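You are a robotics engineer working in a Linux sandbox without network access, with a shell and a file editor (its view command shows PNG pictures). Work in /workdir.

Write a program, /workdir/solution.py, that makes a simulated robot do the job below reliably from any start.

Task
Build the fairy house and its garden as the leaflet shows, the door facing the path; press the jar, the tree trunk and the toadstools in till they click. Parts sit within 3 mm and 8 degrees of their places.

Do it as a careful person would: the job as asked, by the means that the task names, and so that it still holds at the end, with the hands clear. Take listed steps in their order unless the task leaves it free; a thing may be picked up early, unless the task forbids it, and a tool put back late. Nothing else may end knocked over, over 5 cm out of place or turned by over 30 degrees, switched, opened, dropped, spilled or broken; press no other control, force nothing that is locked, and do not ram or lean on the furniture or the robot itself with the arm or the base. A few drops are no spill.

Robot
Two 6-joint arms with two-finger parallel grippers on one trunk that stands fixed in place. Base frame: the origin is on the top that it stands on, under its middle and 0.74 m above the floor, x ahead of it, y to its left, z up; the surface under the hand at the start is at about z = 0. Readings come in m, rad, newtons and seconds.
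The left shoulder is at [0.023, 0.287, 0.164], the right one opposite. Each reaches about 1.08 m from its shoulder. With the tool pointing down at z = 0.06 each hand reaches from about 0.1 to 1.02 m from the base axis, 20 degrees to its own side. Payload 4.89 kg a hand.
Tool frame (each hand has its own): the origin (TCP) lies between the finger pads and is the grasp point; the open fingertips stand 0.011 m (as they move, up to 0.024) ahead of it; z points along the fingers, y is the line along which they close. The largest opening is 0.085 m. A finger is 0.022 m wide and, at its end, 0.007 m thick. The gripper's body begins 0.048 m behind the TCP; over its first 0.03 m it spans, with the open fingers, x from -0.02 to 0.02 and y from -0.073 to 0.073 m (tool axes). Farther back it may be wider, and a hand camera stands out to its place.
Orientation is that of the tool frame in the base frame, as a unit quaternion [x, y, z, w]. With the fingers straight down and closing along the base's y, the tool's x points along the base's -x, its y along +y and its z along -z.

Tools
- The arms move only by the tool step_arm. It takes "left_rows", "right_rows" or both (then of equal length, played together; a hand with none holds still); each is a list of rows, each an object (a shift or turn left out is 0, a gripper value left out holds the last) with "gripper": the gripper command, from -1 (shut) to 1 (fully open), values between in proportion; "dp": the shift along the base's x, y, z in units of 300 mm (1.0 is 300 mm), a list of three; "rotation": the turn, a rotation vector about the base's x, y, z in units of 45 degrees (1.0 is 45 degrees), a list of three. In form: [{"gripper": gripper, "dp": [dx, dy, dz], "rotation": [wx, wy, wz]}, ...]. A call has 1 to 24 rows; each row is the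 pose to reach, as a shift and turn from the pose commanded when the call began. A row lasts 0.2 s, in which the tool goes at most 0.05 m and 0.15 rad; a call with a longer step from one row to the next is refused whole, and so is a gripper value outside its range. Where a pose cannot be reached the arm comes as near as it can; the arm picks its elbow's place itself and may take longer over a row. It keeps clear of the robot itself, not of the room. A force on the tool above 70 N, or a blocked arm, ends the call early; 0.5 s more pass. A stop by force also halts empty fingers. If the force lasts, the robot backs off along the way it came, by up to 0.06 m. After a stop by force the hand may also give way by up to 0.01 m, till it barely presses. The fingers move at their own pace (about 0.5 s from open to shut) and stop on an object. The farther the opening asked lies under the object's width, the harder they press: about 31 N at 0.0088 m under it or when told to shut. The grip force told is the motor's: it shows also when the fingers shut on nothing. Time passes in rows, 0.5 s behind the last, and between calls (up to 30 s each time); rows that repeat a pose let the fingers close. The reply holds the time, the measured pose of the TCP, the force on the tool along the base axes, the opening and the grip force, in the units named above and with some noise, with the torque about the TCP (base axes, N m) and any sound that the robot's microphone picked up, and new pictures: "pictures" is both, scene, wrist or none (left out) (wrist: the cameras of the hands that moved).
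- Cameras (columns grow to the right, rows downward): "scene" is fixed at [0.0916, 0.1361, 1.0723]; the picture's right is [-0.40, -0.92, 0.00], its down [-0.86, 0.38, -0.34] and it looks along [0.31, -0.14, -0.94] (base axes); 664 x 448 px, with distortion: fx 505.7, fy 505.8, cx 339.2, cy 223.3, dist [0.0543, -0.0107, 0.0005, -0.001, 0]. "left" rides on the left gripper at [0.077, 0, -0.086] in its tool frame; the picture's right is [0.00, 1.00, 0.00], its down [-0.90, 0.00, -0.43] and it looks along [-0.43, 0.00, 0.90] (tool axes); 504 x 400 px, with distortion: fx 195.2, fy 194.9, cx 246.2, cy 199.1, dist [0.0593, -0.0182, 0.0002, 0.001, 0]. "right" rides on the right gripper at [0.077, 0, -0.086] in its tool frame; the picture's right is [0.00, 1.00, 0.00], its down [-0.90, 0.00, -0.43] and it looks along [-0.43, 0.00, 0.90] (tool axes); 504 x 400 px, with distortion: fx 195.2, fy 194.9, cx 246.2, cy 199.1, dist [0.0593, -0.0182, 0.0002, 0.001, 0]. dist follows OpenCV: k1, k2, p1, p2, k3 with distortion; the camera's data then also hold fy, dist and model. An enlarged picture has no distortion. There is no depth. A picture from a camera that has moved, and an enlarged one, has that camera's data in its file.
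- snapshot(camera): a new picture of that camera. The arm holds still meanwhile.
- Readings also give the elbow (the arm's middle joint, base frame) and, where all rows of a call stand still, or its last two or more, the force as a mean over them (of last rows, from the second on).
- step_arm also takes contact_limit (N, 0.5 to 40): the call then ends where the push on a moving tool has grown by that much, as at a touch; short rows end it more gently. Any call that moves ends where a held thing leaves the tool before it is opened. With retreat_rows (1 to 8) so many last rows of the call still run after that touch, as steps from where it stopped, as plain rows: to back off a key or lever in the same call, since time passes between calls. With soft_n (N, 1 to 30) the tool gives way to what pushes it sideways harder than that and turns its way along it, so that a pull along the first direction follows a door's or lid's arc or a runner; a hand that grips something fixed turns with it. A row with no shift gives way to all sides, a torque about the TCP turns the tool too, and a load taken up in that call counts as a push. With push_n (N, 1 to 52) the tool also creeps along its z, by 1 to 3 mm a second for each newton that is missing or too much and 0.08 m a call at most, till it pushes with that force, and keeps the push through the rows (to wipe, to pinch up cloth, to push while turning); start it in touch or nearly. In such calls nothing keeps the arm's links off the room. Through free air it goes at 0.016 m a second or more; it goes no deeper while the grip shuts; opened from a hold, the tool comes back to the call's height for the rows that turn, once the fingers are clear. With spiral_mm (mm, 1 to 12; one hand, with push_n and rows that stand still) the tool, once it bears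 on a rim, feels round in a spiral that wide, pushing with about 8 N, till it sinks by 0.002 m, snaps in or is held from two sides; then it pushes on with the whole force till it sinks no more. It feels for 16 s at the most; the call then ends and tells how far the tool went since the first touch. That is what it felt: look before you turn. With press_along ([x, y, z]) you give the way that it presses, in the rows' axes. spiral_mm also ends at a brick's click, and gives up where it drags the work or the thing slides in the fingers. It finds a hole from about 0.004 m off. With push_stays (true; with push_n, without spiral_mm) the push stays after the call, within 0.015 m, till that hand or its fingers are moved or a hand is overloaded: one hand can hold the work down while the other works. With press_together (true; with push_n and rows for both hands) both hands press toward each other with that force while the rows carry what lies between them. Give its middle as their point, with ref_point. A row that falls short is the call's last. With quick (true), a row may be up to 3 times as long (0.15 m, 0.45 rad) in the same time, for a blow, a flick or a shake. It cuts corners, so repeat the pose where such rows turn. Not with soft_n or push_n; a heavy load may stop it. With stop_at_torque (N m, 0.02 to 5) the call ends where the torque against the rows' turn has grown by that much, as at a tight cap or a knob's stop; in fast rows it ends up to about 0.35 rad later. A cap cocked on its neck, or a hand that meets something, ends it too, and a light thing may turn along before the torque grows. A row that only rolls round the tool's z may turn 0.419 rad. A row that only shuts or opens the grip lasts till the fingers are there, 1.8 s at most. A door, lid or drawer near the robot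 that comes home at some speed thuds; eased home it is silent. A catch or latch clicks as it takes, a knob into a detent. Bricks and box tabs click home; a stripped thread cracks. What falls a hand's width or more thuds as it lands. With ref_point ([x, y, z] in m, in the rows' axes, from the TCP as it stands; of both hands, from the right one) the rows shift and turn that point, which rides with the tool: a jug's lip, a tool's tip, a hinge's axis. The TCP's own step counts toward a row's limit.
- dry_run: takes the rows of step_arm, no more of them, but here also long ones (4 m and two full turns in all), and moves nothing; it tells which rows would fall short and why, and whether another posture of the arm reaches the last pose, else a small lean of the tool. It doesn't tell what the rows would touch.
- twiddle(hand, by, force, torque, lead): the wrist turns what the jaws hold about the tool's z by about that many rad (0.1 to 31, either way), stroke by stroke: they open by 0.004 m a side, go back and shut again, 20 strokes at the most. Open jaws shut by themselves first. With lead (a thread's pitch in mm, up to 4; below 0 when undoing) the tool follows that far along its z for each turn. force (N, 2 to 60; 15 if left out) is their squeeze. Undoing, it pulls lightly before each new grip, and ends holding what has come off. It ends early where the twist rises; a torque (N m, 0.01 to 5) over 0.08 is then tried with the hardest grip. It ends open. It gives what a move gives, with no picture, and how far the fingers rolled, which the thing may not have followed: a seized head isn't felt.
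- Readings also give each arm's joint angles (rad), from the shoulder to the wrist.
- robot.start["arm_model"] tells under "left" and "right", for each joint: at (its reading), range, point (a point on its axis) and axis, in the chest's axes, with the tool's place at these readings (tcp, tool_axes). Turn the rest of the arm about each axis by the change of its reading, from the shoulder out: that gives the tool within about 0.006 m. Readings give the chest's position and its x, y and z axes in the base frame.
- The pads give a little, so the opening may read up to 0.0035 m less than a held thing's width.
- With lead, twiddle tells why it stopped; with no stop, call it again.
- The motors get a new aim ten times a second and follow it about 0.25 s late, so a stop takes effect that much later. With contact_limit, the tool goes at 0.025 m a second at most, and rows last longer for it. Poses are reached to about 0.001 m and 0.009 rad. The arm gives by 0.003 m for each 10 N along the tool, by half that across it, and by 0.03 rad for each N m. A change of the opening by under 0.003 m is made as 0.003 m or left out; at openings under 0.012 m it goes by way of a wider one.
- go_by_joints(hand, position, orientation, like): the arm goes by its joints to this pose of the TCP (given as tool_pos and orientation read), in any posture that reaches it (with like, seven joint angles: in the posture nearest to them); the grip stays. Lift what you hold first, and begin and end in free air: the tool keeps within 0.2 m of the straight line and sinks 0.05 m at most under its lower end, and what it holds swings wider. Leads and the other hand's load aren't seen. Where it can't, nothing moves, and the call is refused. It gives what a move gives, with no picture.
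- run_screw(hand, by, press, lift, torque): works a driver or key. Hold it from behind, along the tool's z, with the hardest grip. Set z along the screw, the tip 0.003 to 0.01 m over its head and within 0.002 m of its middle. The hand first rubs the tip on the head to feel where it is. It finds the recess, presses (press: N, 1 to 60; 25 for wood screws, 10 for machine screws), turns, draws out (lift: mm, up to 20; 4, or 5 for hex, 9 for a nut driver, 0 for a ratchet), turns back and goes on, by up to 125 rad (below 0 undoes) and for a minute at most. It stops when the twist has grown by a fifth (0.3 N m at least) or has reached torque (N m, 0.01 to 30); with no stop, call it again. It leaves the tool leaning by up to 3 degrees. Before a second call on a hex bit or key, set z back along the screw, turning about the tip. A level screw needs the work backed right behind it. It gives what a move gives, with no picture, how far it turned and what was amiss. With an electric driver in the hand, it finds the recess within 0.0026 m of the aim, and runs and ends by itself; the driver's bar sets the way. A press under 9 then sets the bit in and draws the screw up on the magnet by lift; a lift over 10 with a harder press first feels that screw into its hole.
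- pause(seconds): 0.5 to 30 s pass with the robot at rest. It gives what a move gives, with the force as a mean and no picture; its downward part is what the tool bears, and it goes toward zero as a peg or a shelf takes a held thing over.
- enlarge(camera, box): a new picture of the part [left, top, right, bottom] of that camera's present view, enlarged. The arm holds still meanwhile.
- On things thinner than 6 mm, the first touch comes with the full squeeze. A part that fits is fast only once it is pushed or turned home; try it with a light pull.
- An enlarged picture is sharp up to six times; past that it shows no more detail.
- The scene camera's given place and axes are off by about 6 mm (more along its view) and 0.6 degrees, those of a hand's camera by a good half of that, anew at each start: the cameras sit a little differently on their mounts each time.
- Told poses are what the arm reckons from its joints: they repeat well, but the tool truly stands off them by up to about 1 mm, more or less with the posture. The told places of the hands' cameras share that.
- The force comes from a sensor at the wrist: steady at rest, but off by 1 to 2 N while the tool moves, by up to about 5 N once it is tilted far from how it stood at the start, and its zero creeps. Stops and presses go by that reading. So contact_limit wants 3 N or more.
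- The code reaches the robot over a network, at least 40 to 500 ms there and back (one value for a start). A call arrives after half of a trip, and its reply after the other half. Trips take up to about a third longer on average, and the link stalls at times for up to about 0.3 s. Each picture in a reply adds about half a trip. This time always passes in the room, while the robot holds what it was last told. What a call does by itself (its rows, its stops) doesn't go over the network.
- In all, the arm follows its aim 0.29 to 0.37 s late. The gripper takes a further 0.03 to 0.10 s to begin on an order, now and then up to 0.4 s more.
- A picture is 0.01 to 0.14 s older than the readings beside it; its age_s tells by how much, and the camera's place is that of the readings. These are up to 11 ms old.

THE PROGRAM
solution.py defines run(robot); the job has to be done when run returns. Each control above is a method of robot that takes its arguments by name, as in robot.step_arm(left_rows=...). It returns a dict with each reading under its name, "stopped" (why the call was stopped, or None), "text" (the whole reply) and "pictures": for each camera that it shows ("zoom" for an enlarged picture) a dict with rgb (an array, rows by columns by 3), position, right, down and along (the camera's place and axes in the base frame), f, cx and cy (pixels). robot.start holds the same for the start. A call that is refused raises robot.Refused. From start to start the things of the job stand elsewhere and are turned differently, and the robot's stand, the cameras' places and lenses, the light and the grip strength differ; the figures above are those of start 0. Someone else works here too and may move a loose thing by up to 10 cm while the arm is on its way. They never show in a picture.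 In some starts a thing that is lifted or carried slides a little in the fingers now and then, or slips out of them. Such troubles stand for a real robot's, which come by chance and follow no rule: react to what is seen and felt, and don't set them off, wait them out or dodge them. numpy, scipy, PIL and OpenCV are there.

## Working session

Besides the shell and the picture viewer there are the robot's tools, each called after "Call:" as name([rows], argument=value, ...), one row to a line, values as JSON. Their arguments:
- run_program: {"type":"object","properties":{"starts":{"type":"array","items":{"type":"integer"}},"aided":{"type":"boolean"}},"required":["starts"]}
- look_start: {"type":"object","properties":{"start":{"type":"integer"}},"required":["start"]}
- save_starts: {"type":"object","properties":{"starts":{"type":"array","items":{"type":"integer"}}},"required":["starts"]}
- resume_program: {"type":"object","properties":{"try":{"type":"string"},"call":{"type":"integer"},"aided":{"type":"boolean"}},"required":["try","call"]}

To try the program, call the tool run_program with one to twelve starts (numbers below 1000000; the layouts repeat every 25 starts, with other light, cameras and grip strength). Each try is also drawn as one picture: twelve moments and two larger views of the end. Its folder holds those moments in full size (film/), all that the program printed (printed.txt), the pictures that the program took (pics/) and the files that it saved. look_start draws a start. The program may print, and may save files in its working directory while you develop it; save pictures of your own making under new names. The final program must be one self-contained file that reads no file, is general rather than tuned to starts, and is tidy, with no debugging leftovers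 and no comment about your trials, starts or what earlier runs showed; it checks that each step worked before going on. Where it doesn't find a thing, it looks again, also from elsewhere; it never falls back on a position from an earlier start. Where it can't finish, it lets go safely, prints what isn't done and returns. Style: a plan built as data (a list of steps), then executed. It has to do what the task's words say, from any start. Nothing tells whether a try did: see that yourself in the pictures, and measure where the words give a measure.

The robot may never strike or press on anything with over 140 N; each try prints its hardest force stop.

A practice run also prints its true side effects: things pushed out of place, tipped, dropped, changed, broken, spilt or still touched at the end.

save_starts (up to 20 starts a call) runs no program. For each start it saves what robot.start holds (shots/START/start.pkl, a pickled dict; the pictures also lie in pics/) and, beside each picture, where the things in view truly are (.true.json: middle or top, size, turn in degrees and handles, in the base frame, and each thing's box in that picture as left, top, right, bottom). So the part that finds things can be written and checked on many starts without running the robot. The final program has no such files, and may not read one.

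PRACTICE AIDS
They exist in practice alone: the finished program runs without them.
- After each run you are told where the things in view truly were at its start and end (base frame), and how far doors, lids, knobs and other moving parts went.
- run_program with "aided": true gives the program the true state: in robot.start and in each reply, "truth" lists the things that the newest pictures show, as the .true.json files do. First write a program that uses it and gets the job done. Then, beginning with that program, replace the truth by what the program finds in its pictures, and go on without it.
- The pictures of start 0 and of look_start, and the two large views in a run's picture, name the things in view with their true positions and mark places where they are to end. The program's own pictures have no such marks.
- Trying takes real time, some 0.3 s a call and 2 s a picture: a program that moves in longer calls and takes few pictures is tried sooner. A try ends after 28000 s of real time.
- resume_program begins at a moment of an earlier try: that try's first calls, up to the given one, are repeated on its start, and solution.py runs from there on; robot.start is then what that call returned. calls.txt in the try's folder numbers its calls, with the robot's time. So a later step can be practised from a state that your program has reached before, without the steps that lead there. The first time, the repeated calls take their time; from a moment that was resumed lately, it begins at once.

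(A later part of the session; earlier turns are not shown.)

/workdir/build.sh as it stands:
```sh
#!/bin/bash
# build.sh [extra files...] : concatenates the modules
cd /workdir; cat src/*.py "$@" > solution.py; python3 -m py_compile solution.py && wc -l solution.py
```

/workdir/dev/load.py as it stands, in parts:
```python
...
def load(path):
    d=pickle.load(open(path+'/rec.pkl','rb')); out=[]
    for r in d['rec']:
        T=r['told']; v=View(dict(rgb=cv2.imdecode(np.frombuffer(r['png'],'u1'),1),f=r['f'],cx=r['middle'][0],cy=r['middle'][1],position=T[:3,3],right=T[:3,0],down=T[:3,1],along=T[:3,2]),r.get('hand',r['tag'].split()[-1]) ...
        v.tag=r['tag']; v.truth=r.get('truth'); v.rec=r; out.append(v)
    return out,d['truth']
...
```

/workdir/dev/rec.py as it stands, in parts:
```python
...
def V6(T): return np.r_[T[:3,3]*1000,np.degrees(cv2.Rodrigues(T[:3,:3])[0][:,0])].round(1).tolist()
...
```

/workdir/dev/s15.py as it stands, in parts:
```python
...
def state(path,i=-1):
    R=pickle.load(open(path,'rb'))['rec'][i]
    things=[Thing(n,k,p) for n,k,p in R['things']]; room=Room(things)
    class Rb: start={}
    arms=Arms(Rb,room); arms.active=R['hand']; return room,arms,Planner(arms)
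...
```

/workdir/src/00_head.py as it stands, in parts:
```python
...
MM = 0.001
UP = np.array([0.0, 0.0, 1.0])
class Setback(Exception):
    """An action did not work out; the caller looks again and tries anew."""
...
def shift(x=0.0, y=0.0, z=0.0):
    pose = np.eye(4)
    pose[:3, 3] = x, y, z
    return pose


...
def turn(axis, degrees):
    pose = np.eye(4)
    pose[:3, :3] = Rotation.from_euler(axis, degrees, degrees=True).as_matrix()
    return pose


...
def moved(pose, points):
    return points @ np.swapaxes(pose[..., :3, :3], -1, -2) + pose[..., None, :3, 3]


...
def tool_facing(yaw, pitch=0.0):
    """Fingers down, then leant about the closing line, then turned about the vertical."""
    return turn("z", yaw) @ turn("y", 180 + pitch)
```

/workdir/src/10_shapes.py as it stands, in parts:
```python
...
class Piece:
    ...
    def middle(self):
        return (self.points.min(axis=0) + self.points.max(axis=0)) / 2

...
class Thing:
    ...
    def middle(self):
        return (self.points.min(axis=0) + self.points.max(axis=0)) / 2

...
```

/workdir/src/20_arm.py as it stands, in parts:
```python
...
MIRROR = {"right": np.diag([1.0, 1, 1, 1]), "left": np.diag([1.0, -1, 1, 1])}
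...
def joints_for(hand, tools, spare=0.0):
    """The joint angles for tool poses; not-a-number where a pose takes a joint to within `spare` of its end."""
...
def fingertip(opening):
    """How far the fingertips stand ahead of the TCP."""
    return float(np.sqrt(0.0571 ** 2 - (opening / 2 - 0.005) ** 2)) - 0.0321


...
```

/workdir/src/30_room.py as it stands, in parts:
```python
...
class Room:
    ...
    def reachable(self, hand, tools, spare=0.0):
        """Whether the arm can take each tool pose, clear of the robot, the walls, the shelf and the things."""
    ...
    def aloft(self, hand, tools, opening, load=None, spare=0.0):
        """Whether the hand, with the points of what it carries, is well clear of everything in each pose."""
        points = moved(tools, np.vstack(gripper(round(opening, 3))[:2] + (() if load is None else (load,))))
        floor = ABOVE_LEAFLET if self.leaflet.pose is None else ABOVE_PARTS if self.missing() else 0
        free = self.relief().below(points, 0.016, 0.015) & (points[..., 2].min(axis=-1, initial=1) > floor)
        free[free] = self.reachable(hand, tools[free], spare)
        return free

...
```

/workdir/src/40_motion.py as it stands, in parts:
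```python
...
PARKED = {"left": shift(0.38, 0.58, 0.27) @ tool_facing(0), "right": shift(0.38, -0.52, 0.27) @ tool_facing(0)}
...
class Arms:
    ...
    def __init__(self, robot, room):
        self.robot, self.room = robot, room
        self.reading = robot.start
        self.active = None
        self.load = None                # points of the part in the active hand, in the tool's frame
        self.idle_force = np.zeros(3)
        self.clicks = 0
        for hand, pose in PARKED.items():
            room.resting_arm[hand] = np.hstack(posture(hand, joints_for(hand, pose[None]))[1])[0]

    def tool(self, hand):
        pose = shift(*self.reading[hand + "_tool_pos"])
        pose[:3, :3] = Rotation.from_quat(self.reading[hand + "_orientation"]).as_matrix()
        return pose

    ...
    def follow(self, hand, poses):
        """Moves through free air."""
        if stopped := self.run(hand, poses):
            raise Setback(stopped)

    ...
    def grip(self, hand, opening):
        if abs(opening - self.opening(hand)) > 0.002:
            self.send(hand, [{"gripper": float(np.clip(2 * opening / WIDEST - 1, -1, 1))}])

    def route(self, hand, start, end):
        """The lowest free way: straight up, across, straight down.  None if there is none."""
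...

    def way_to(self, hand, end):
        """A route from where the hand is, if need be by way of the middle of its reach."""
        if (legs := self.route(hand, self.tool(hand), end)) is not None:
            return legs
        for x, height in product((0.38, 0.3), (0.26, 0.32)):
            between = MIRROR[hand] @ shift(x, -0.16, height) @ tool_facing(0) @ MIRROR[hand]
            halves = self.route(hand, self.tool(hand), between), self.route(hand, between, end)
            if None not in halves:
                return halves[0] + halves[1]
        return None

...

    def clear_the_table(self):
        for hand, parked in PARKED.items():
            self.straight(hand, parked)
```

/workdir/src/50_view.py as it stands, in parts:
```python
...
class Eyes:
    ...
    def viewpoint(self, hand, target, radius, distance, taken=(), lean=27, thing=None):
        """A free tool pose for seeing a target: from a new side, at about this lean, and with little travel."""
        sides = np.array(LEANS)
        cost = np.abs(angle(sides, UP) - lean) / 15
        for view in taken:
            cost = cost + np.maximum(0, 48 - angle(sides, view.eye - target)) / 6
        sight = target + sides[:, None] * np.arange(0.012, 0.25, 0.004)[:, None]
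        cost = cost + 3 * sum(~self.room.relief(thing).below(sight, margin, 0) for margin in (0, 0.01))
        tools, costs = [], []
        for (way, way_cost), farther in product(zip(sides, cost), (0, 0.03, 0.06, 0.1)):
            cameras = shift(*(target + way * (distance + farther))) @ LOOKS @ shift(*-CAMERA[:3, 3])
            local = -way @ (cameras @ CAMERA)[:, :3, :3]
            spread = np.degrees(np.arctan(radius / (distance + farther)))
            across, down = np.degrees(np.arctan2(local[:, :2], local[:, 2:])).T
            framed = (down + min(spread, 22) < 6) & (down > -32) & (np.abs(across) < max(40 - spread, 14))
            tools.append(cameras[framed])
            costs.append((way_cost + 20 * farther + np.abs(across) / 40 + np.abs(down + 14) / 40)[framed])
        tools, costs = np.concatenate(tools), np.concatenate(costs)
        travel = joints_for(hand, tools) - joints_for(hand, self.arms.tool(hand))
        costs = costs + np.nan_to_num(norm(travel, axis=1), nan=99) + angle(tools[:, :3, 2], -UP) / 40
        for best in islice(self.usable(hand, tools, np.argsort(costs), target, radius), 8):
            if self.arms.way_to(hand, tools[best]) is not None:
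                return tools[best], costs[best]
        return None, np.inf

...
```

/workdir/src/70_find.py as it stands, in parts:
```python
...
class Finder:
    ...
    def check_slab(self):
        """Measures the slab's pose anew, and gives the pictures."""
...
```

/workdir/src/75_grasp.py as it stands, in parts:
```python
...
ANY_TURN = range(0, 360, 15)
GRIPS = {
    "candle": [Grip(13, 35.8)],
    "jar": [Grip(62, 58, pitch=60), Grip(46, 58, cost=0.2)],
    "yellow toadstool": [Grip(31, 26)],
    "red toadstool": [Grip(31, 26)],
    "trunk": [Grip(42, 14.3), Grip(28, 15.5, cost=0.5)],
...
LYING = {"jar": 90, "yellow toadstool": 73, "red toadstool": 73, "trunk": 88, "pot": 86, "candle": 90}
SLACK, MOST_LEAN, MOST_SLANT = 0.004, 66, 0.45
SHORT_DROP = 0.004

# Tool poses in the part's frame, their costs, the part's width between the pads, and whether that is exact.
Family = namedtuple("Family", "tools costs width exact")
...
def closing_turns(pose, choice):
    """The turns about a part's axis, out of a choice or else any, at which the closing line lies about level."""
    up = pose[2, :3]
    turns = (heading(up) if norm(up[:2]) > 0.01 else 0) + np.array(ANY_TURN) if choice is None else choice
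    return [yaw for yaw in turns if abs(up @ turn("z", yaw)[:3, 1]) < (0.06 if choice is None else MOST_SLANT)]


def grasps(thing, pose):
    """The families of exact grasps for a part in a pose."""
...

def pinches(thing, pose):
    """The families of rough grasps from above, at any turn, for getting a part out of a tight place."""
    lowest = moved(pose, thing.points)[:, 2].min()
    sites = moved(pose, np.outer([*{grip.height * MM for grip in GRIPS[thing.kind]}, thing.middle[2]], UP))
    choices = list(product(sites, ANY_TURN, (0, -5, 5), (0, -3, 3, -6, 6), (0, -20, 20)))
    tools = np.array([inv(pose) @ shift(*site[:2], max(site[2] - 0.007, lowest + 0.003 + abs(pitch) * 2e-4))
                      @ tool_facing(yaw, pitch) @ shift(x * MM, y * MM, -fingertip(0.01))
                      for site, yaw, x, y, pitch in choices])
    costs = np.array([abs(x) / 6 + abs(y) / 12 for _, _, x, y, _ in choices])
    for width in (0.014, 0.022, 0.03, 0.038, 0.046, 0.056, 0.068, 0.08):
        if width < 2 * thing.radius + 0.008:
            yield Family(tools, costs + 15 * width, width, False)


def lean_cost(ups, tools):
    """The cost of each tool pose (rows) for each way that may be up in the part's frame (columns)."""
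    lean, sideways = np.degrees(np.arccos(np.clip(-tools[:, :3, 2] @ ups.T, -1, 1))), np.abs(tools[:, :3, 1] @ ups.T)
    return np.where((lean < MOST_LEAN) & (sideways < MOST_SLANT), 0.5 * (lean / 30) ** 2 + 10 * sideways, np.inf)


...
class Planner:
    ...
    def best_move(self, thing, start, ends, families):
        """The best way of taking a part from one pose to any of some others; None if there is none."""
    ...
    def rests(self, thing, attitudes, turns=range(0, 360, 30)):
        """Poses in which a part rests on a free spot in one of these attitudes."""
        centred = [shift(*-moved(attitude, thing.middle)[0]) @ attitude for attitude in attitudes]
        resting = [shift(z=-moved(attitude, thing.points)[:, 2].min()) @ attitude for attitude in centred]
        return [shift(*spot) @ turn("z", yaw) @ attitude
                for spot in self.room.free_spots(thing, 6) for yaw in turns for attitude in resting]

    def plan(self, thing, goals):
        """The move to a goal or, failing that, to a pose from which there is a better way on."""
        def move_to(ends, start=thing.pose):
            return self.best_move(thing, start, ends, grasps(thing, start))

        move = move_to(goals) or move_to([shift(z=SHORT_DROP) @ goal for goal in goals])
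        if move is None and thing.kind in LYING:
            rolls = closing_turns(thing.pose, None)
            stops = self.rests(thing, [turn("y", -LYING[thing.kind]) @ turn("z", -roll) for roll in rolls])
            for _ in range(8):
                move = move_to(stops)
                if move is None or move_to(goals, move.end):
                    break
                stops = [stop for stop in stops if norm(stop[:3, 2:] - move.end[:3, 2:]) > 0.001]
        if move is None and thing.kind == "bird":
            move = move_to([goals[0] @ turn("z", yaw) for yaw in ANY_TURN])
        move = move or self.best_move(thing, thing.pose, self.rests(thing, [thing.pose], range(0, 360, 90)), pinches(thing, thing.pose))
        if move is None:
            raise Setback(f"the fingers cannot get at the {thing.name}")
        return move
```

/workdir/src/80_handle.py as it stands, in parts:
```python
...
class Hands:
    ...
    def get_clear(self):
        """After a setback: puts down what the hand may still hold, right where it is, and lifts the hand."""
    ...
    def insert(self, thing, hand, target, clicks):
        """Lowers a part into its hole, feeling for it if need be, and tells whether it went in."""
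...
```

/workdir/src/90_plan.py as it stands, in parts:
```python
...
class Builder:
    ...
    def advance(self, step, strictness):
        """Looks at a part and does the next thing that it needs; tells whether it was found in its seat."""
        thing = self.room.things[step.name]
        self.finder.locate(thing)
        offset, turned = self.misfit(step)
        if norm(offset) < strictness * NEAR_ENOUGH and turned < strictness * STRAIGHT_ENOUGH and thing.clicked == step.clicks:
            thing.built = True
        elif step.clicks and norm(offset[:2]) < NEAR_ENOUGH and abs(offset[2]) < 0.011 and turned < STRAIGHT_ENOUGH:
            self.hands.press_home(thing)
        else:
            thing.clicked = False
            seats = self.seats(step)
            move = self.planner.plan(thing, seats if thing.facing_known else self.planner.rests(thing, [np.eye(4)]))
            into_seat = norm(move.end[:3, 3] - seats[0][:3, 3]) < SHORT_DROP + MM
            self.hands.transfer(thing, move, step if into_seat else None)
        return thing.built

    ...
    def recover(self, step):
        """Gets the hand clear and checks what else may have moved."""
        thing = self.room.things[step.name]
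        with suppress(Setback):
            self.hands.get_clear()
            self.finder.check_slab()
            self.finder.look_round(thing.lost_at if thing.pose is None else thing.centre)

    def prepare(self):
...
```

```bash
cd /workdir && python3 - <<'EOF'
p='src/75_grasp.py'
s=open(p).read()
a=s.index('def pinches'); b=s.index('def lean_cost')
s=s[:a]+'''def pinches(thing, pose):
    """The families of rough grasps from above, at any turn, for getting a part out of a tight place."""
    lowest = moved(pose, thing.points)[:, 2].min()
    sites = moved(pose, np.outer([*{grip.height * MM for grip in GRIPS[thing.kind]}, thing.middle[2]], UP))
    tools, costs = [], []
    for site, pitch, x, y in product(sites, (0, -20, 20, -38, 38), (0, -6, 6), (0, -3, 3, -6, 6)):
        sin, cos = np.sin(np.radians(pitch)), np.cos(np.radians(pitch))
        depth = min(7, ((site[2] - lowest) / MM - 2 + x * sin - 11 * abs(sin)) / cos)
        nudge = shift(x * MM, y * MM, depth * MM - fingertip(0.01))
        for yaw in ANY_TURN if depth > 2 else ():
            tools.append(inv(pose) @ shift(*site) @ tool_facing(yaw, pitch) @ nudge)
            costs.append(abs(x) / 6 + abs(y) / 12 + (7 - depth) / 4)
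    for width in (0.014, 0.022, 0.03, 0.038, 0.046, 0.056, 0.068, 0.08):
        if tools and width < 2 * thing.radius + 0.008:
            yield Family(np.array(tools), np.array(costs) + 15 * width, width, False)


'''+s[b:]
a=s.index('    def plan(')
s=s[:a]+'''    def finishing_move(self, thing, start, goals):
        """The move to a goal, or else to just above it; the bird may also go in facing another way."""
        choices = [goals, *([shift(z=drop) @ goal for goal in goals] for drop in SHORT_DROPS)]
        if thing.kind == "bird":
            choices += [[ends[0] @ turn("z", yaw) for yaw in ANY_TURN] for ends in choices]
        moves = (self.best_move(thing, start, ends, grasps(thing, start)) for ends in choices)
        return next(filter(None, moves), None)

    def detour(self, thing, goals, stops, families):
        """The move to one of the stops from which a finishing move is possible."""
        for _ in range(10):
            move = self.best_move(thing, thing.pose, stops, families)
            if move is None or self.finishing_move(thing, move.end, goals):
                return move
            stops = [stop for stop in stops if norm(stop[:3, 2:] - move.end[:3, 2:]) > MM]
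        return None

    def plan(self, thing, goals):
        """The move to a goal or, failing that, to a pose from which there is a better way on."""
        if move := self.finishing_move(thing, thing.pose, goals):
            return move
        exact, rough = list(grasps(thing, thing.pose)), list(pinches(thing, thing.pose))
        rolls = closing_turns(thing.pose, None) if thing.kind in LYING else ()
        lying = self.rests(thing, [turn("y", -LYING[thing.kind]) @ turn("z", -roll) for roll in rolls])
        elsewhere = self.rests(thing, [thing.pose], range(0, 360, 60))
        move = (self.detour(thing, goals, lying or elsewhere, exact) or self.detour(thing, goals, elsewhere, rough)
                or self.best_move(thing, thing.pose, elsewhere, exact + rough))
        if move is None:
            raise Setback(f"the fingers cannot get at the {thing.name}")
        return move


'''
s=s.replace('SLACK, MOST_LEAN, MOST_SLANT = 0.004, 66, 0.45\nSHORT_DROP = 0.004\n','SLACK, MOST_LEAN, MOST_SLANT = 0.004, 92, 0.45\nSHORT_DROPS = (0.003, 0.006)\n')
open(p,'w').write(s)
p='src/90_plan.py'
s=open(p).read(); s=s.replace('< SHORT_DROP + MM','< max(SHORT_DROPS) + MM'); open(p,'w').write(s)
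EOF
./build.sh dev/rec.py; cd dev && export OPENBLAS_NUM_THREADS=1 && (timeout 570 python3 fake.py 2 21 > f1.txt 2>&1 & timeout 570 python3 fake.py 13 8 > f2.txt 2>&1; wait; cat f1.txt f2.txt); for n in 2 21 13 8; do echo == $n; grep PLAN fk/$n/log.txt | grep -v "lean 0/0" | cut -c1-150; done
```

```text
1886 solution.py
== start 2 19
The fairy house and its garden are built.
154 pictures, t 721.1999999999992 cpu 151
calls 324
== start 21 18
candle: there is no free way for the arm; trying again
candle: there is no free way for the arm; trying again
candle: there is no free way for the arm; trying again
candle: there is no free way for the arm; trying again
candle: there is no free way for the arm; trying again
candle: there is no free way for the arm; trying again
candle: there is no free way for the arm; trying again
candle: there is no free way for the arm; trying again
candle: there is no free way for the arm; trying again
candle: there is no free way for the arm; trying again
candle: there is no free way for the arm; trying again
candle: there is no free way for the arm; trying again
Stopped: the candle could not be put in its place. Not done: candle, jar, yellow toadstool, front red toadstool, back red toadstool, tree trunk, tree crown, bird, roof, chimney pot, left side fence, left front fence, right front fence, right side fence, arch
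39 pictures, t 174.50000000000006 cpu 552
calls 64
== start 13 19
The fairy house and its garden are built.
157 pictures, t 771.9999999999998 cpu 163
calls 355
== start 8 19
The fairy house and its garden are built.
162 pictures, t 840.3999999999994 cpu 358
calls 382
== 2
 161.5 PLAN yellow toadstool #103 right cost 2.5 w 26 exact open 36/40 lean 35/38 to [323.6, 58.2, 32.0] tilt 0 dir -170 yaw 120
 259.6 PLAN back red toadstool #170 right cost 2.1 w 26 exact open 40/40 lean 20/53 to [398.7, -77.8, 32.0] tilt 0 dir -170 yaw 150
 340.2 PLAN tree crown #222 left cost 0.3 w 43 exact open 57/57 lean 7/7 to [399.7, 86.2, 80.9] tilt 0 dir 175 yaw -15
 374.6 PLAN bird #246 left cost 9.0 w 16 exact open 30/22 lean 71/37 to [400.3, 86.2, 111.9] tilt 0 dir 175 yaw -90
 476.4 PLAN chimney pot #318 left cost 0.3 w 16 exact open 30/30 lean 7/7 to [375.6, 0.2, 145.9] tilt 0 dir 175 yaw -15
 593.9 PLAN right front fence #395 right cost 0.5 w 6 exact open 20/20 lean 15/15 to [277.6, -71.6, 32.8] tilt 0 dir 175 yaw 90
== 21
== 13
  85.1 PLAN candle #49 left cost 0.2 w 36 exact open 50/50 lean 8/8 to [417.3, 99.8, 47.3] tilt 0 dir 44 yaw -16
 121.3 PLAN jar #77 left cost 3.4 w 58 exact open 72/72 lean 27/68 to [240.0, 84.1, 39.0] tilt 0 dir 0 yaw -30
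 237.9 PLAN front red toadstool #153 left cost 2.8 w 26 exact open 40/40 lean 13/60 to [470.5, 156.7, 32.0] tilt 0 dir 19 yaw -16
 322.0 PLAN back red toadstool #204 left cost 1.9 w 26 exact open 40/40 lean 32/37 to [396.0, 178.0, 32.1] tilt 0 dir -92 yaw -46
 402.1 PLAN tree crown #257 left cost 0.3 w 43 exact open 57/57 lean 8/8 to [391.3, 14.2, 80.9] tilt 0 dir -95 yaw -61
 440.9 PLAN bird #283 left cost 14.2 w 23 exact open 29/37 lean 11/83 to [390.8, 14.1, 106.0] tilt 0 dir -95 yaw 104
== 8
 121.6 PLAN jar #76 left cost 2.6 w 58 exact open 72/72 lean 45/45 to [555.0, 391.1, 39.0] tilt 0 dir 0 yaw 150
 228.0 PLAN yellow toadstool #146 left cost 2.6 w 26 exact open 40/40 lean 10/60 to [373.8, 209.1, 32.1] tilt 0 dir -179 yaw 120
 302.1 PLAN front red toadstool #191 right cost 4.7 w 26 exact open 40/40 lean 33/62 to [345.0, 61.3, 31.8] tilt 73 dir 150 yaw -123
 333.7 PLAN front red toadstool #211 right cost 2.0 w 26 exact open 40/40 lean 20/52 to [373.8, 93.3, 32.1] tilt 0 dir -155 yaw -150
 397.7 PLAN back red toadstool #253 right cost 1.8 w 26 exact open 40/40 lean 26/45 to [448.4, 73.2, 32.1] tilt 0 dir -153 yaw 180
 591.2 PLAN chimney pot #382 left cost 4.5 w 16 exact open 30/30 lean 36/53 to [425.7, 151.1, 145.9] tilt 0 dir -177 yaw 45
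```

```bash
cd /workdir/dev; grep -v hunch fk/21/log.txt | cut -c1-150 | head -30; cat > s16.py <<'EOF'
from s15 import *
R=pickle.load(open('fk/21/rec.pkl','rb'))['rec']
for r in R[-4:]: print(r['tag'],r['hand'],V6(r['tool']),joints_for(r['hand'],r['tool'][None]).round(2))
room,arms,pl=state('fk/21/rec.pkl'); h=R[-1]['hand']; T=R[-1]['tool']
print(room.reachable(h,np.array([shift(z=z)@T for z in np.arange(0,.2,.025)])),room.aloft(h,np.array([shift(z=z)@T for z in np.arange(0,.2,.025)]),.085))
for h in PARKED: print(h,room.reachable(h,np.array([shift(z=z)@PARKED[h] for z in np.arange(0,.2,.025)])))
EOF
python3 s16.py
```

```text
  28.5 calibrate left 4 sup 1.00 [-0.1, 0.1, 0.4, 0.0, 0.0, 0.0] [400.7, 58.3, 16.0] tilt 0 dir 178 yaw -88 | err [0.0, 0.0, 0.0] true tilt 0 yaw -88
  53.8 calibrate right 4 sup 1.00 [0.0, 0.1, 0.4, 0.1, -0.0, 0.0] [400.7, 58.3, 16.0] tilt 0 dir 174 yaw -88 | err [0.0, 0.0, 0.0] true tilt 0 yaw -88
 155.8 mapped slab [400.7, 58.3, 16.0] tilt 0 dir 174 yaw -88
 155.8 mapped leaflet [583.7, 17.9, 132.5] tilt 0 dir -133 yaw -89
 155.8 mapped left board [365.0, 311.6, 9.0] tilt 0 dir -67 yaw 91
 155.8 mapped right board [352.8, -220.0, 9.0] tilt 0 dir -26 yaw 90
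 155.8 mapped candle [276.2, 216.7, 37.2] tilt 1 dir 10 yaw 2
 155.8 mapped jar [441.6, 266.4, 66.9] tilt 179 dir -111 yaw 1
 155.8 mapped yellow toadstool [462.2, -333.9, 10.3] tilt 74 dir 7 yaw 96
 155.8 mapped front red toadstool [316.6, -102.2, 9.9] tilt 73 dir 44 yaw 133
 155.8 mapped back red toadstool [465.0, -106.8, 10.3] tilt 72 dir 20 yaw 109
 155.8 mapped tree trunk [381.6, 239.9, 43.1] tilt 0 dir 98 yaw 1
 155.8 mapped tree crown [313.9, 366.1, 37.5] tilt 2 dir 55 yaw -4
 155.8 mapped bird [366.8, 429.6, 9.2] tilt 104 dir 65 yaw -160
 155.8 mapped roof [426.1, 358.1, 43.2] tilt 0 dir -124 yaw -0
 155.8 mapped chimney pot [270.2, 302.4, 22.8] tilt 0 dir 47 yaw -1
 155.8 mapped left side fence [318.2, -267.0, 29.1] tilt 0 dir 26 yaw 91
 155.8 mapped left front fence [317.6, -173.1, 28.8] tilt 0 dir -137 yaw 91
 155.8 mapped right front fence [263.0, -173.3, 27.6] tilt 0 dir 166 yaw 90
 155.8 mapped right side fence None
 155.8 mapped arch [437.9, -219.0, 41.2] tilt 0 dir -83 yaw 90
 155.8   ! examine there is no free way for the arm
 157.1   ! check_slab there is no free way for the arm
 157.1   ! examine there is no free way for the arm
 158.4   ! check_slab there is no free way for the arm
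 158.4   ! examine there is no free way for the arm
 159.7   ! check_slab there is no free way for the arm
 159.7   ! examine there is no free way for the arm
 161.0   ! check_slab there is no free way for the arm
 161.0   ! examine there is no free way for the arm
search_everywhere  right [234.8, -141.7, 265.6, 0.0, 150.0, 0.0] [[ 0.89 -0.56  2.35  2.13  1.97  0.82]]
search_everywhere  right [318.9, -403.4, 238.5, -83.3, 144.3, 11.0] [[-0.78 -0.8   2.32  1.46  1.32 -1.84]]
search_everywhere  right [241.4, -269.1, 238.5, -0.0, 165.0, 0.0] [[ 0.13 -0.96  2.43  1.73  1.6   0.13]]
search_everywhere  right [62.0, -220.0, 148.6, 157.2, -27.7, 65.1] [[ 1.66 -0.38  2.48  1.7   2.26 -0.98]]
[ True  True  True  True  True False False False] [ True  True  True  True  True False False False]
left [ True  True  True  True  True  True  True  True]
right [ True  True  True  True  True  True  True  True]
```

```bash
cd /workdir && python3 - <<'EOF'
def sub(path, old, new):
    s=open(path).read(); assert s.count(old)==1,(path,old,s.count(old)); open(path,'w').write(s.replace(old,new))
p='src/40_motion.py'
s=open(p).read()
a=s.index('    def way_to'); b=s.index('    def clear_the_table')
s=s[:a]+'''    def way(self, hand, start, end):
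        """A route, if need be by way of the middle of the arm's reach."""
        if (legs := self.route(hand, start, end)) is not None:
            return legs
        for x, height in product((0.38, 0.3), (0.26, 0.32)):
            between = MIRROR[hand] @ shift(x, -0.16, height) @ tool_facing(0) @ MIRROR[hand]
            halves = self.route(hand, start, between), self.route(hand, between, end)
            if None not in halves:
                return halves[0] + halves[1]
        return None

    def take(self, hand):
        if self.active not in (None, hand):
            self.park()
        self.active = hand

    def go(self, hand, end):
        """Moves to a pose; out of a corner the arm first goes back by its last few stops."""
        self.take(hand)
        here, legs = self.tool(hand), []
        for stop in [here, *self.stops[:4]]:
            if (back := self.route(hand, here, stop)) is not None:
                here, legs = stop, legs + back
                if (onward := self.way(hand, here, end)) is not None:
                    self.stops.insert(0, end)
                    for poses in legs + onward:
                        self.follow(hand, poses)
                    return
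        raise Setback("there is no free way for the arm")

    def park(self):
        if self.active:
            self.go(self.active, PARKED[self.active])
            self.active, self.stops = None, []

'''+s[b:]
s=s.replace("        self.active = None\n        self.load","        self.active, self.stops = None, []\n        self.load")
open(p,'w').write(s)
sub('src/50_view.py','self.arms.way_to(hand, tools[best])','self.arms.way(hand, self.arms.tool(hand), tools[best])')
sub('src/90_plan.py','''        with suppress(Setback):
            self.hands.get_clear()
            self.finder.check_slab()
''','''        with suppress(Setback):
            self.hands.get_clear()
            self.arms.park()
            self.finder.check_slab()
''')
EOF
./build.sh dev/rec.py
```

```text
1893 solution.py
```

Call:
run_program(starts=[0,2,5,8,13,9], aided=true)

```text
start 0: the program ran to its end; ended at 4523 s after 1795 calls; force stops 0; side effects: none; picture: runs/015_start0/film.png
truly, at the start (base frame, m): garden slab middle [0.428, 0.013, 0.016], turned -91.0 degrees; small electric candle middle [0.326, 0.21, 0.037], turned -3.0 degrees; spotted roof middle [0.413, 0.331, 0.043], turned 96.0 degrees; chimney pot middle [0.263, 0.373, 0.022], turned 119.0 degrees; tree crown middle [0.301, 0.331, 0.037], turned 96.0 degrees; little bird middle [0.337, 0.281, 0.024], turned -84.0 degrees; picket fence middle [0.262, -0.221, 0.029], turned -91.0 degrees; picket fence middle [0.26, -0.315, 0.029], turned -91.0 degrees; picket fence middle [0.317, -0.222, 0.029], turned -91.0 degrees; picket fence middle [0.315, -0.316, 0.029], turned -91.0 degrees; garden arch middle [0.436, -0.272, 0.042], turned -91.0 degrees; cottage jar middle [0.444, 0.233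, 0.047], turned 136.0 degrees; tree trunk middle [0.378, 0.21, 0.043], turned 96.0 degrees; toadstool middle [0.307, -0.151, 0.01], turned 124.0 degrees; toadstool middle [0.505, -0.231, 0.01], turned -46.0 degrees; toadstool middle [0.375, -0.333, 0.028], turned 89.0 degrees
truly, at the end (base frame, m): garden slab middle [0.428, 0.013, 0.016], turned -91.0 degrees; spotted roof middle [0.458, 0.013, 0.117], turned 36.0 degrees; chimney pot middle [0.458, 0.013, 0.146], turned 91.0 degrees; tree crown middle [0.484, 0.099, 0.081], turned 56.0 degrees; little bird middle [0.485, 0.099, 0.106], turned -92.0 degrees; picket fence middle [0.361, 0.086, 0.033], turned -90.0 degrees; picket fence middle [0.413, -0.093, 0.033], turned 0.0 degrees; picket fence middle [0.36, -0.058, 0.033], turned -91.0 degrees; picket fence middle [0.416, 0.12, 0.033], turned -1.0 degrees; garden arch middle [0.36, 0.014, 0.046], turned -91.0 degrees; cottage jar middle [0.458, 0.013, 0.061], turned -91.0 degrees; tree trunk middle [0.483, 0.099, 0.047], turned 77.0 degrees; toadstool middle [0.48, -0.065, 0.032], turned -148.0 degrees; toadstool middle [0.406, -0.044, 0.032], turned -88.0 degrees; toadstool middle [0.407, 0.072, 0.032], turned 145.0 degrees; yellow t-shirt middle [0.583, 0.57, 0.032], its own corners (two of the hem, then the upper outer ends) [[0.504, 0.565, 0.001], [0.576, 0.573, 0.001], [0.632, 0.471, 0.001], [0.528, 0.647, 0.001]], the middle of its top edge [0.667, 0.546, 0.005], 21% lying open
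roof: the roof is not where it was; trying again
jar: the fingers cannot get at the jar; trying again
jar: the jar is not to be seen; trying again
jar: the jar is not to be seen; trying again
jar: the jar is not to be seen; trying again
jar: the jar is not to be seen; trying again
jar: the jar is not to be seen; trying again
jar: the jar is not to be seen; trying again
jar: the jar is not to be seen; trying again
jar: the jar is not to be seen; trying again
jar: the jar is not to be seen; trying again
jar: the jar is not to be seen; trying again
jar: the jar is not to be seen; trying again
Stopped: the jar could not be put in its place. Not done: jar
640 pictures, t 4522.6 cpu 1710

start 2: the program ran to its end; ended at 1051 s after 607 calls; force stops 0; side effects: none; picture: runs/015_start2/film.png
truly, at the start (base frame, m): garden slab middle [0.345, 0.0, 0.016], turned -90.0 degrees; small electric candle middle [0.266, 0.201, 0.037], turned 90.0 degrees; spotted roof middle [0.377, 0.312, 0.043], turned 90.0 degrees; chimney pot middle [0.22, 0.26, 0.022], turned 90.0 degrees; tree crown middle [0.265, 0.323, 0.037], turned 90.0 degrees; little bird middle [0.184, 0.451, 0.008], turned -130.0 degrees; picket fence middle [0.225, -0.218, 0.029], turned -90.0 degrees; picket fence middle [0.225, -0.312, 0.029], turned -90.0 degrees; picket fence middle [0.28, -0.218, 0.029], turned -90.0 degrees; picket fence middle [0.28, -0.312, 0.029], turned -90.0 degrees; garden arch middle [0.4, -0.265, 0.042], turned -90.0 degrees; cottage jar middle [0.458, 0.117, 0.039], turned -76.0 degrees; tree trunk middle [0.33, 0.195, 0.043], turned 90.0 degrees; toadstool middle [0.34, -0.203, 0.028], turned 90.0 degrees; toadstool middle [0.4, -0.144, 0.01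], turned 132.0 degrees; toadstool middle [0.323, -0.405, 0.01], turned -144.0 degrees
truly, at the end (base frame, m): garden slab middle [0.345, 0.0, 0.016], turned -90.0 degrees; small electric candle middle [0.375, 0.001, 0.047], turned 73.0 degrees; spotted roof middle [0.376, 0.314, 0.043], turned 91.0 degrees; chimney pot middle [0.219, 0.261, 0.022], turned 91.0 degrees; tree crown middle [0.4, 0.088, 0.081], turned 60.0 degrees; little bird middle [0.402, 0.089, 0.106], turned -90.0 degrees; picket fence middle [0.225, -0.218, 0.029], turned -90.0 degrees; picket fence middle [0.225, -0.312, 0.029], turned -90.0 degrees; picket fence middle [0.28, -0.218, 0.029], turned -90.0 degrees; picket fence middle [0.28, -0.312, 0.029], turned -90.0 degrees; garden arch middle [0.4, -0.265, 0.042], turned -90.0 degrees; cottage jar middle [0.375, 0.0, 0.061], turned -89.0 degrees; tree trunk middle [0.399, 0.087, 0.047], turned 84.0 degrees; toadstool middle [0.323, -0.058, 0.032], turned 108.0 degrees; toadstool middle [0.398, -0.078, 0.032], turned 177.0 degrees; toadstool middle [0.323, 0.058, 0.032], turned -131.0 degrees
Stopped: the bird could not be put in its place. Not done: bird, roof, chimney pot, left side fence, left front fence, right front fence, right side fence, arch
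167 pictures, t 1050.5 cpu 211

start 5: the program ran to its end; ended at 977 s after 507 calls; force stops 0; side effects: none; picture: runs/015_start5/film.png
truly, at the start (base frame, m): garden slab middle [0.427, 0.097, 0.016], turned -92.0 degrees; small electric candle middle [0.315, 0.269, 0.037], turned -151.0 degrees; spotted roof middle [0.431, 0.408, 0.043], turned 94.0 degrees; chimney pot middle [0.278, 0.344, 0.022], turned 94.0 degrees; tree crown middle [0.318, 0.411, 0.037], turned 94.0 degrees; little bird middle [0.353, 0.36, 0.024], turned -86.0 degrees; picket fence middle [0.274, -0.129, 0.029], turned -84.0 degrees; picket fence middle [0.284, -0.222, 0.029], turned -84.0 degrees; picket fence middle [0.329, -0.123, 0.029], turned -84.0 degrees; picket fence middle [0.339, -0.216, 0.029], turned -84.0 degrees; garden arch middle [0.453, -0.156, 0.042], turned -84.0 degrees; cottage jar middle [0.451, 0.317, 0.057], turned -51.0 degrees; tree trunk middle [0.393, 0.288, 0.043], turned 94.0 degrees; toadstool middle [0.386, -0.101, 0.028], turned 96.0 degrees; toadstool middle [0.393, -0.163, 0.028], turned 96.0 degrees; toadstool middle [0.4, -0.224, 0.028], turned 96.0 degrees
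truly, at the end (base frame, m): garden slab middle [0.427, 0.097, 0.016], turned -92.0 degrees; spotted roof middle [0.457, 0.097, 0.117], turned 47.0 degrees; chimney pot middle [0.457, 0.097, 0.146], turned 62.0 degrees; tree crown middle [0.484, 0.181, 0.081], turned 55.0 degrees; little bird middle [0.485, 0.181, 0.106], turned -91.0 degrees; picket fence middle [0.41, -0.009, 0.033], turned 178.0 degrees; picket fence middle [0.357, 0.027, 0.033], turned -91.0 degrees; picket fence middle [0.361, 0.171, 0.033], turned -92.0 degrees; picket fence middle [0.416, 0.205, 0.033], turned -2.0 degrees; garden arch middle [0.359, 0.099, 0.046], turned -92.0 degrees; cottage jar middle [0.457, 0.096, 0.061], turned -90.0 degrees; tree trunk middle [0.484, 0.181, 0.047], turned 79.0 degrees; toadstool middle [0.478, 0.017, 0.032], turned 110.0 degrees; toadstool middle [0.404, 0.04, 0.032], turned 112.0 degrees; toadstool middle [0.407, 0.156, 0.032], turned 148.0 degrees; yellow t-shirt middle [0.583, 0.669, 0.032], its own corners (two of the hem, then the upper outer ends) [[0.504, 0.665, 0.001], [0.576, 0.673, 0.001], [0.632, 0.571, 0.001], [0.528, 0.746, 0.001]], the middle of its top edge [0.667, 0.646, 0.005], 21% lying open
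The fairy house and its garden are built.
143 pictures, t 976.7 cpu 153

start 8: the program ran to its end; ended at 2430 s after 1160 calls; force stops 0; side effects: none; picture: runs/015_start8/film.png
truly, at the start (base frame, m): garden slab middle [0.395, 0.15, 0.016], turned -90.0 degrees; small electric candle middle [0.331, 0.403, 0.037], turned 10.0 degrees; spotted roof middle [0.434, 0.477, 0.043], turned 82.0 degrees; chimney pot middle [0.34, 0.324, 0.008], turned 172.0 degrees; tree crown middle [0.325, 0.503, 0.037], turned 82.0 degrees; little bird middle [0.348, 0.446, 0.024], turned -98.0 degrees; picket fence middle [0.275, -0.068, 0.029], turned -90.0 degrees; picket fence middle [0.275, -0.162, 0.029], turned -90.0 degrees; picket fence middle [0.33, -0.068, 0.029], turned -90.0 degrees; picket fence middle [0.33, -0.162, 0.029], turned -90.0 degrees; garden arch middle [0.45, -0.115, 0.042], turned -90.0 degrees; cottage jar middle [0.457, 0.335, 0.047], turned 131.0 degrees; tree trunk middle [0.371, 0.367, 0.043], turned 82.0 degrees; toadstool middle [0.361, 0.015, 0.022], turned 67.0 degrees; toadstool middle [0.495, -0.046, 0.01], turned -68.0 degrees; toadstool middle [0.399, -0.233, 0.01], turned -122.0 degrees
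truly, at the end (base frame, m): garden slab middle [0.395, 0.15, 0.016], turned -90.0 degrees; small electric candle middle [0.426, 0.15, 0.047], turned -50.0 degrees; spotted roof middle [0.425, 0.15, 0.117], turned 34.0 degrees; chimney pot middle [0.425, 0.15, 0.146], turned -109.0 degrees; tree crown middle [0.45, 0.236, 0.081], turned 37.0 degrees; little bird middle [0.451, 0.235, 0.106], turned -90.0 degrees; picket fence middle [0.381, 0.043, 0.033], turned 179.0 degrees; picket fence middle [0.327, 0.078, 0.033], turned -90.0 degrees; picket fence middle [0.327, 0.222, 0.033], turned -90.0 degrees; picket fence middle [0.381, 0.257, 0.033], turned 0.0 degrees; garden arch middle [0.327, 0.15, 0.046], turned -90.0 degrees; cottage jar middle [0.425, 0.15, 0.061], turned -92.0 degrees; tree trunk middle [0.449, 0.236, 0.047], turned 52.0 degrees; toadstool middle [0.448, 0.072, 0.032], turned 64.0 degrees; toadstool middle [0.373, 0.092, 0.032], turned -82.0 degrees; toadstool middle [0.373, 0.208, 0.032], turned -116.0 degrees
jar: the jar is not to be seen; trying again
jar: the jar is not to be seen; trying again
jar: the jar is not to be seen; trying again
jar: the jar is not to be seen; trying again
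jar: the jar is not to be seen; trying again
The fairy house and its garden are built.
404 pictures, t 2429.6 cpu 718

start 13: the program ran to its end; ended at 1417 s after 834 calls; force stops 1, the hardest at 70 N; side effects: none; picture: runs/015_start13/film.png
truly, at the start (base frame, m): garden slab middle [0.448, 0.099, 0.016], turned 89.0 degrees; small electric candle middle [0.237, 0.274, 0.037], turned 94.0 degrees; spotted roof middle [0.384, 0.414, 0.043], turned 91.0 degrees; chimney pot middle [0.329, 0.252, 0.015], turned -14.0 degrees; tree crown middle [0.272, 0.424, 0.037], turned 91.0 degrees; little bird middle [0.286, 0.485, 0.008], turned -146.0 degrees; picket fence middle [0.275, -0.118, 0.029], turned -90.0 degrees; picket fence middle [0.275, -0.212, 0.029], turned -90.0 degrees; picket fence middle [0.33, -0.118, 0.029], turned -90.0 degrees; picket fence middle [0.33, -0.212, 0.029], turned -90.0 degrees; garden arch middle [0.45, -0.165, 0.042], turned -90.0 degrees; cottage jar middle [0.434, 0.317, 0.047], turned 0.0 degrees; tree trunk middle [0.338, 0.296, 0.043], turned 91.0 degrees; toadstool middle [0.437, -0.052, 0.01], turned 12.0 degrees; toadstool middle [0.364, -0.326, 0.01], turned -38.0 degrees; toadstool middle [0.39, -0.227, 0.028], turned 90.0 degrees
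truly, at the end (base frame, m): garden slab middle [0.448, 0.099, 0.016], turned 89.0 degrees; small electric candle middle [0.418, 0.1, 0.047], turned 76.0 degrees; spotted roof middle [0.384, 0.414, 0.043], turned 91.0 degrees; chimney pot middle [0.329, 0.252, 0.015], turned -14.0 degrees; tree crown middle [0.394, 0.014, 0.082], turned 30.0 degrees; little bird middle [0.27, 0.01, 0.009], turned 97.0 degrees; picket fence middle [0.275, -0.118, 0.029], turned -90.0 degrees; picket fence middle [0.275, -0.212, 0.029], turned -90.0 degrees; picket fence middle [0.33, -0.118, 0.029], turned -90.0 degrees; picket fence middle [0.33, -0.212, 0.029], turned -90.0 degrees; garden arch middle [0.45, -0.165, 0.042], turned -90.0 degrees; cottage jar middle [0.418, 0.1, 0.061], turned 88.0 degrees; toadstool middle [0.471, 0.156, 0.032], turned 98.0 degrees; toadstool middle [0.397, 0.178, 0.032], turned 38.0 degrees; toadstool middle [0.469, 0.041, 0.032], turned 109.0 degrees; yellow t-shirt middle [0.583, 0.669, 0.032], its own corners (two of the hem, then the upper outer ends) [[0.504, 0.665, 0.001], [0.576, 0.673, 0.001], [0.632, 0.571, 0.001], [0.528, 0.746, 0.001]], the middle of its top edge [0.667, 0.646, 0.005], 21% lying open
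front red toadstool: stopped in row 3 (right hand): the held thing left the tool; the commanded pose is now the measured one; trying again
front red toadstool: stopped in row 4 (right hand): the held thing left the tool; the commanded pose is now the measured one; trying again
front red toadstool: stopped in row 9 (right hand): the held thing left the tool; the commanded pose is now the measured one; trying again
bird: the fingers closed to 16 mm on the bird, which is not as planned; trying again
bird: the fingers closed to 16 mm on the bird, which is not as planned; trying again
bird: the fingers closed to 16 mm on the bird, which is not as planned; trying again
bird: the fingers closed to 16 mm on the bird, which is not as planned; trying again
bird: the bird has slid in the fingers; trying again
bird: the tree crown is not where it was; trying again
Stopped: the bird could not be put in its place. Not done: bird, roof, chimney pot, left side fence, left front fence, right front fence, right side fence, arch
224 pictures, t 1417.0 cpu 243

start 9: the program ran to its end; ended at 1213 s after 616 calls; force stops 0; side effects: none; picture: runs/015_start9/film.png
truly, at the start (base frame, m): garden slab middle [0.365, -0.058, 0.016], turned -85.0 degrees; small electric candle middle [0.243, 0.191, 0.037], turned 87.0 degrees; spotted roof middle [0.377, 0.262, 0.043], turned 90.0 degrees; chimney pot middle [0.23, 0.089, 0.008], turned -18.0 degrees; tree crown middle [0.265, 0.273, 0.037], turned 90.0 degrees; little bird middle [0.256, 0.325, 0.017], turned 139.0 degrees; picket fence middle [0.225, -0.268, 0.029], turned -90.0 degrees; picket fence middle [0.225, -0.362, 0.029], turned -90.0 degrees; picket fence middle [0.28, -0.268, 0.029], turned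 -90.0 degrees; picket fence middle [0.28, -0.362, 0.029], turned -90.0 degrees; garden arch middle [0.4, -0.315, 0.042], turned -90.0 degrees; cottage jar middle [0.486, 0.17, 0.029], turned -2.0 degrees; tree trunk middle [0.33, 0.145, 0.043], turned 90.0 degrees; toadstool middle [0.54, -0.333, 0.01], turned 49.0 degrees; toadstool middle [0.34, -0.315, 0.028], turned 90.0 degrees; toadstool middle [0.451, -0.347, 0.01], turned -72.0 degrees
truly, at the end (base frame, m): garden slab middle [0.365, -0.058, 0.016], turned -85.0 degrees; small electric candle middle [0.395, -0.057, 0.047], turned 65.0 degrees; spotted roof middle [0.394, -0.056, 0.117], turned 49.0 degrees; chimney pot middle [0.394, -0.057, 0.146], turned -18.0 degrees; tree crown middle [0.413, 0.031, 0.081], turned 65.0 degrees; little bird middle [0.414, 0.031, 0.106], turned -87.0 degrees; picket fence middle [0.303, -0.135, 0.033], turned -85.0 degrees; picket fence middle [0.36, -0.166, 0.033], turned -175.0 degrees; picket fence middle [0.342, 0.047, 0.033], turned 5.0 degrees; picket fence middle [0.292, 0.008, 0.033], turned -85.0 degrees; garden arch middle [0.297, -0.064, 0.046], turned -86.0 degrees; cottage jar middle [0.395, -0.056, 0.061], turned -85.0 degrees; tree trunk middle [0.412, 0.031, 0.047], turned 82.0 degrees; toadstool middle [0.424, -0.132, 0.032], turned -168.0 degrees; toadstool middle [0.348, -0.118, 0.032], turned 117.0 degrees; toadstool middle [0.339, -0.002, 0.032], turned -153.0 degrees
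The fairy house and its garden are built.
177 pictures, t 1213.2 cpu 212
```

```bash
cd /workdir; grep -v hunch runs/015_start2/log.txt | grep -v mapped | awk '/BUILT tree crown/{f=1} f' | cut -c1-200 | head -60
```

```text
 588.9 BUILT tree crown [-0.5, 2.1, 0.2] 0.0 cpu 129
 595.9 examine bird pic 94 0.78 [185.3, 450.7, 8.1] tilt 107 dir 15 yaw -132 True | err [1.3, -0.3, 0.1] true tilt 107 yaw -130.0
 595.9 PLAN bird #344 left cost 13.3 w 25 exact open 39/31 lean 70/37 to [400.3, 85.8, 112.0] tilt 0 dir -38 yaw -90
 603.5 track bird pic 95 sup 0.93 moved [1.0, 0.3, -0.0] | err [2.3, -0.0, 0.1] true tilt 107 yaw -130.0
 608.5   lower short 0.2
 609.7 in_hand bird pic 96 sup 0.35 foot moved [-1.8, -0.2, -3.2] rot [0.4, -1.6, -2.0] belief | err [-2.7, 2.0, -1.9] true tilt 105 yaw -89.0
 609.7   holding 21.5
 617.5 in_hand bird pic 97 sup 0.52 foot moved [6.4, 0.4, -1.2] rot [-0.0, 1.3, -1.2] belief | err [3.2, -8.3, 1.5] true tilt 10 yaw -179.0
 623.9 in_hand bird pic 98 sup 0.51 foot moved [-1.3, 0.4, -3.9] rot [0.0, -1.0, -1.0] belief | err [1.8, -4.1, -4.8] true tilt 10 yaw -178.0
 623.9   brought: slid 9.6 | err [2.0, -3.1, -4.6] true tilt 10 yaw -178.0
 623.9 track tree crown pic 99 sup 0.77 moved [0.2, -0.0, -0.0] | err [0.5, 0.8, 0.1] true tilt 1 yaw 54.0
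 628.8    #364 {'contact_limit': 4.5} [394.9, 102.0, 132.5] [-2.6, -0.9, 2.6] 0.0159  in row 12 (left hand): touch; the commanded pose now lies on the row's line, as far along as []
 628.8   lower short 1.5
 630.0    #365 {} [394.8, 102.0, 132.5] [-2.7, -0.9, 1.3] 0.0304  ['heard: thud']
 638.7 examine bird pic 101 0.03 None True 
 659.6 examine bird pic 106 0.66 [413.8, 155.0, 8.1] tilt 88 dir -155 yaw 121 True | err [-0.2, 0.0, 0.1] true tilt 88 yaw 123.0
 659.6 PLAN bird #381 left cost 2.7 w 38 PINCH open 46/52 lean 0/0 to [405.0, 194.6, 25.9] tilt 88 dir -155 yaw 121
 674.7 track bird pic 107 sup 0.71 moved [0.4, 0.1, -0.0] | err [0.2, 0.2, 0.1] true tilt 88 yaw 123.0
 679.3   lower short -0.5
 681.2   holding 23.2
 684.5   brought: slid 0.7 
 688.5    #393 {'contact_limit': 4.5} [404.4, 189.7, 44.7] [-0.4, -0.2, 0.9] 0.0232  in row 10 (left hand): touch; the commanded pose now lies on the row's line, as far along as []
 688.5   lower short 1.1
 696.9 examine bird pic 109 0.78 [403.8, 206.1, 26.6] tilt 88 dir -145 yaw -57 True | err [0.8, 0.1, -0.4] true tilt 88 yaw -57.0
 696.9 PLAN bird #400 left cost 8.0 w 19 exact open 33/33 lean 6/82 to [400.2, 86.1, 106.0] tilt 0 dir -38 yaw -60
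 713.5 track bird pic 110 sup 0.96 moved [-0.1, 0.1, 0.0] | err [0.6, 0.2, -0.4] true tilt 88 yaw -57.0
 718.4   lower short 0.4
 719.6 in_hand bird pic 111 sup 0.69 foot moved [-1.8, -0.7, -2.7] rot [-0.0, -2.0, 1.2] belief | err [0.6, 1.2, -3.4] true tilt 83 yaw -64.0
 719.6   holding 15.9
 727.8 in_hand bird pic 112 sup 0.53 foot moved [-2.2, -0.3, -1.8] rot [0.1, -2.2, -0.3] belief | err [-1.6, -3.8, -1.4] true tilt 9 yaw -33.0
 727.8   brought: slid 0.8 | err [-1.6, -3.8, -1.4] true tilt 9 yaw -33.0
 727.8 track tree crown pic 113 sup 0.56 moved [0.2, 0.6, 0.0] | err [0.7, 1.4, 0.1] true tilt 1 yaw 54.0
 731.8    #420 {'contact_limit': 4.5} [405.8, 107.1, 126.2] [-3.1, -1.6, 1.0] 0.0159  in row 8 (left hand): touch; the commanded pose now lies on the row's line, as far along as  []
 731.8   lower short 10.6
 733.8   press 9 9.6: 126.2 125.9/0,0,9 126.1/0,-0,2 drift [0.1, 0.0]
 748.4    #423 {'push_n': 9.0, 'spiral_mm': 4} [408.3, 109.4, 114.9] [-3.5, -1.9, 1.9] 0.0157  in row 5 (left hand): it sank and bears again, or is held from two sides; the commanded pose ['the left t
 758.6 examine bird pic 115 0.82 [402.9, 89.6, 106.1] tilt 0 dir 50 yaw -29 True | err [-0.1, -0.4, 0.1] true tilt 3 yaw -29.0
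 758.6 PLAN bird #430 left cost 0.8 w 16 exact open 30/30 lean 0/0 to [400.3, 85.8, 106.0] tilt 0 dir -38 yaw -90
 766.5 track bird pic 116 sup 0.83 moved [-0.1, 0.1, 0.0] | err [-0.2, -0.3, 0.1] true tilt 3 yaw -29.0
 771.6   lower short 0.2
 772.8 in_hand bird pic 117 sup 0.78 foot moved [0.6, -0.1, 0.3] rot [-0.0, 3.8, 0.3] belief | err [-0.2, -0.3, 0.1] true tilt 3 yaw -29.0
 772.8   holding 15.7
 777.4 in_hand bird pic 118 sup 0.85 foot moved [0.1, 0.5, 1.1] rot [-0.1, 3.3, 0.2] belief | err [0.1, -0.2, 0.2] true tilt 3 yaw -90.0
 777.4   brought: slid 0.5 | err [0.1, -0.2, 0.2] true tilt 3 yaw -90.0
 777.4 track tree crown pic 119 sup 0.64 moved [1.8, 0.5, 0.0] | err [0.5, 0.9, 0.1] true tilt 3 yaw 60.0
 782.5   lower short 1.5
 791.2 examine bird pic 121 0.76 [401.7, 89.5, 106.5] tilt 0 dir 74 yaw -90 True | err [-0.3, 0.5, 0.5] true tilt 2 yaw -90.0
 791.2 PLAN bird #450 left cost 0.6 w 16 exact open 30/30 lean 0/0 to [400.3, 85.8, 106.0] tilt 0 dir -38 yaw -90
 800.7 track bird pic 122 sup 0.87 moved [0.3, -0.0, -0.0] | err [0.0, 0.4, 0.5] true tilt 2 yaw -90.0
 805.7   lower short -0.2
 806.9 in_hand bird pic 123 sup 0.62 foot moved [-2.3, 0.6, 2.3] rot [-0.1, -3.3, -1.6] belief | err [0.0, -0.6, 0.5] true tilt 3 yaw -91.0
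 806.9   holding 15.7
 810.0 in_hand bird pic 124 sup 0.59 foot moved [-1.2, 0.3, 1.5] rot [0.4, -2.0, -1.2] belief | err [-0.7, -0.5, 0.4] true tilt 3 yaw -90.0
 810.0   brought: slid 1.8 | err [-1.3, -0.5, 1.3] true tilt 3 yaw -90.0
 810.0 track tree crown pic 125 sup 0.69 moved [-0.8, 0.3, 0.0] | err [0.7, 1.2, 0.1] true tilt 2 yaw 60.0
 815.1    #463 {'contact_limit': 4.5} [401.3, 88.8, 128.4] [-0.5, -0.8, 0.9] 0.0157  in row 13 (left hand): touch; the commanded pose now lies on the row's line, as far along as []
 815.1   lower short 2.8
 823.5 examine bird pic 127 0.75 [402.0, 89.4, 106.5] tilt 0 dir 63 yaw -90 True | err [0.0, 0.4, 0.5] true tilt 2 yaw -90.0
 823.5 PLAN bird #470 left cost 0.6 w 16 exact open 30/30 lean 0/0 to [400.3, 85.8, 106.0] tilt 0 dir -38 yaw -90
 832.0 track bird pic 128 sup 0.87 moved [0.3, 0.1, -0.0] | err [0.3, 0.5, 0.5] true tilt 2 yaw -90.0
```

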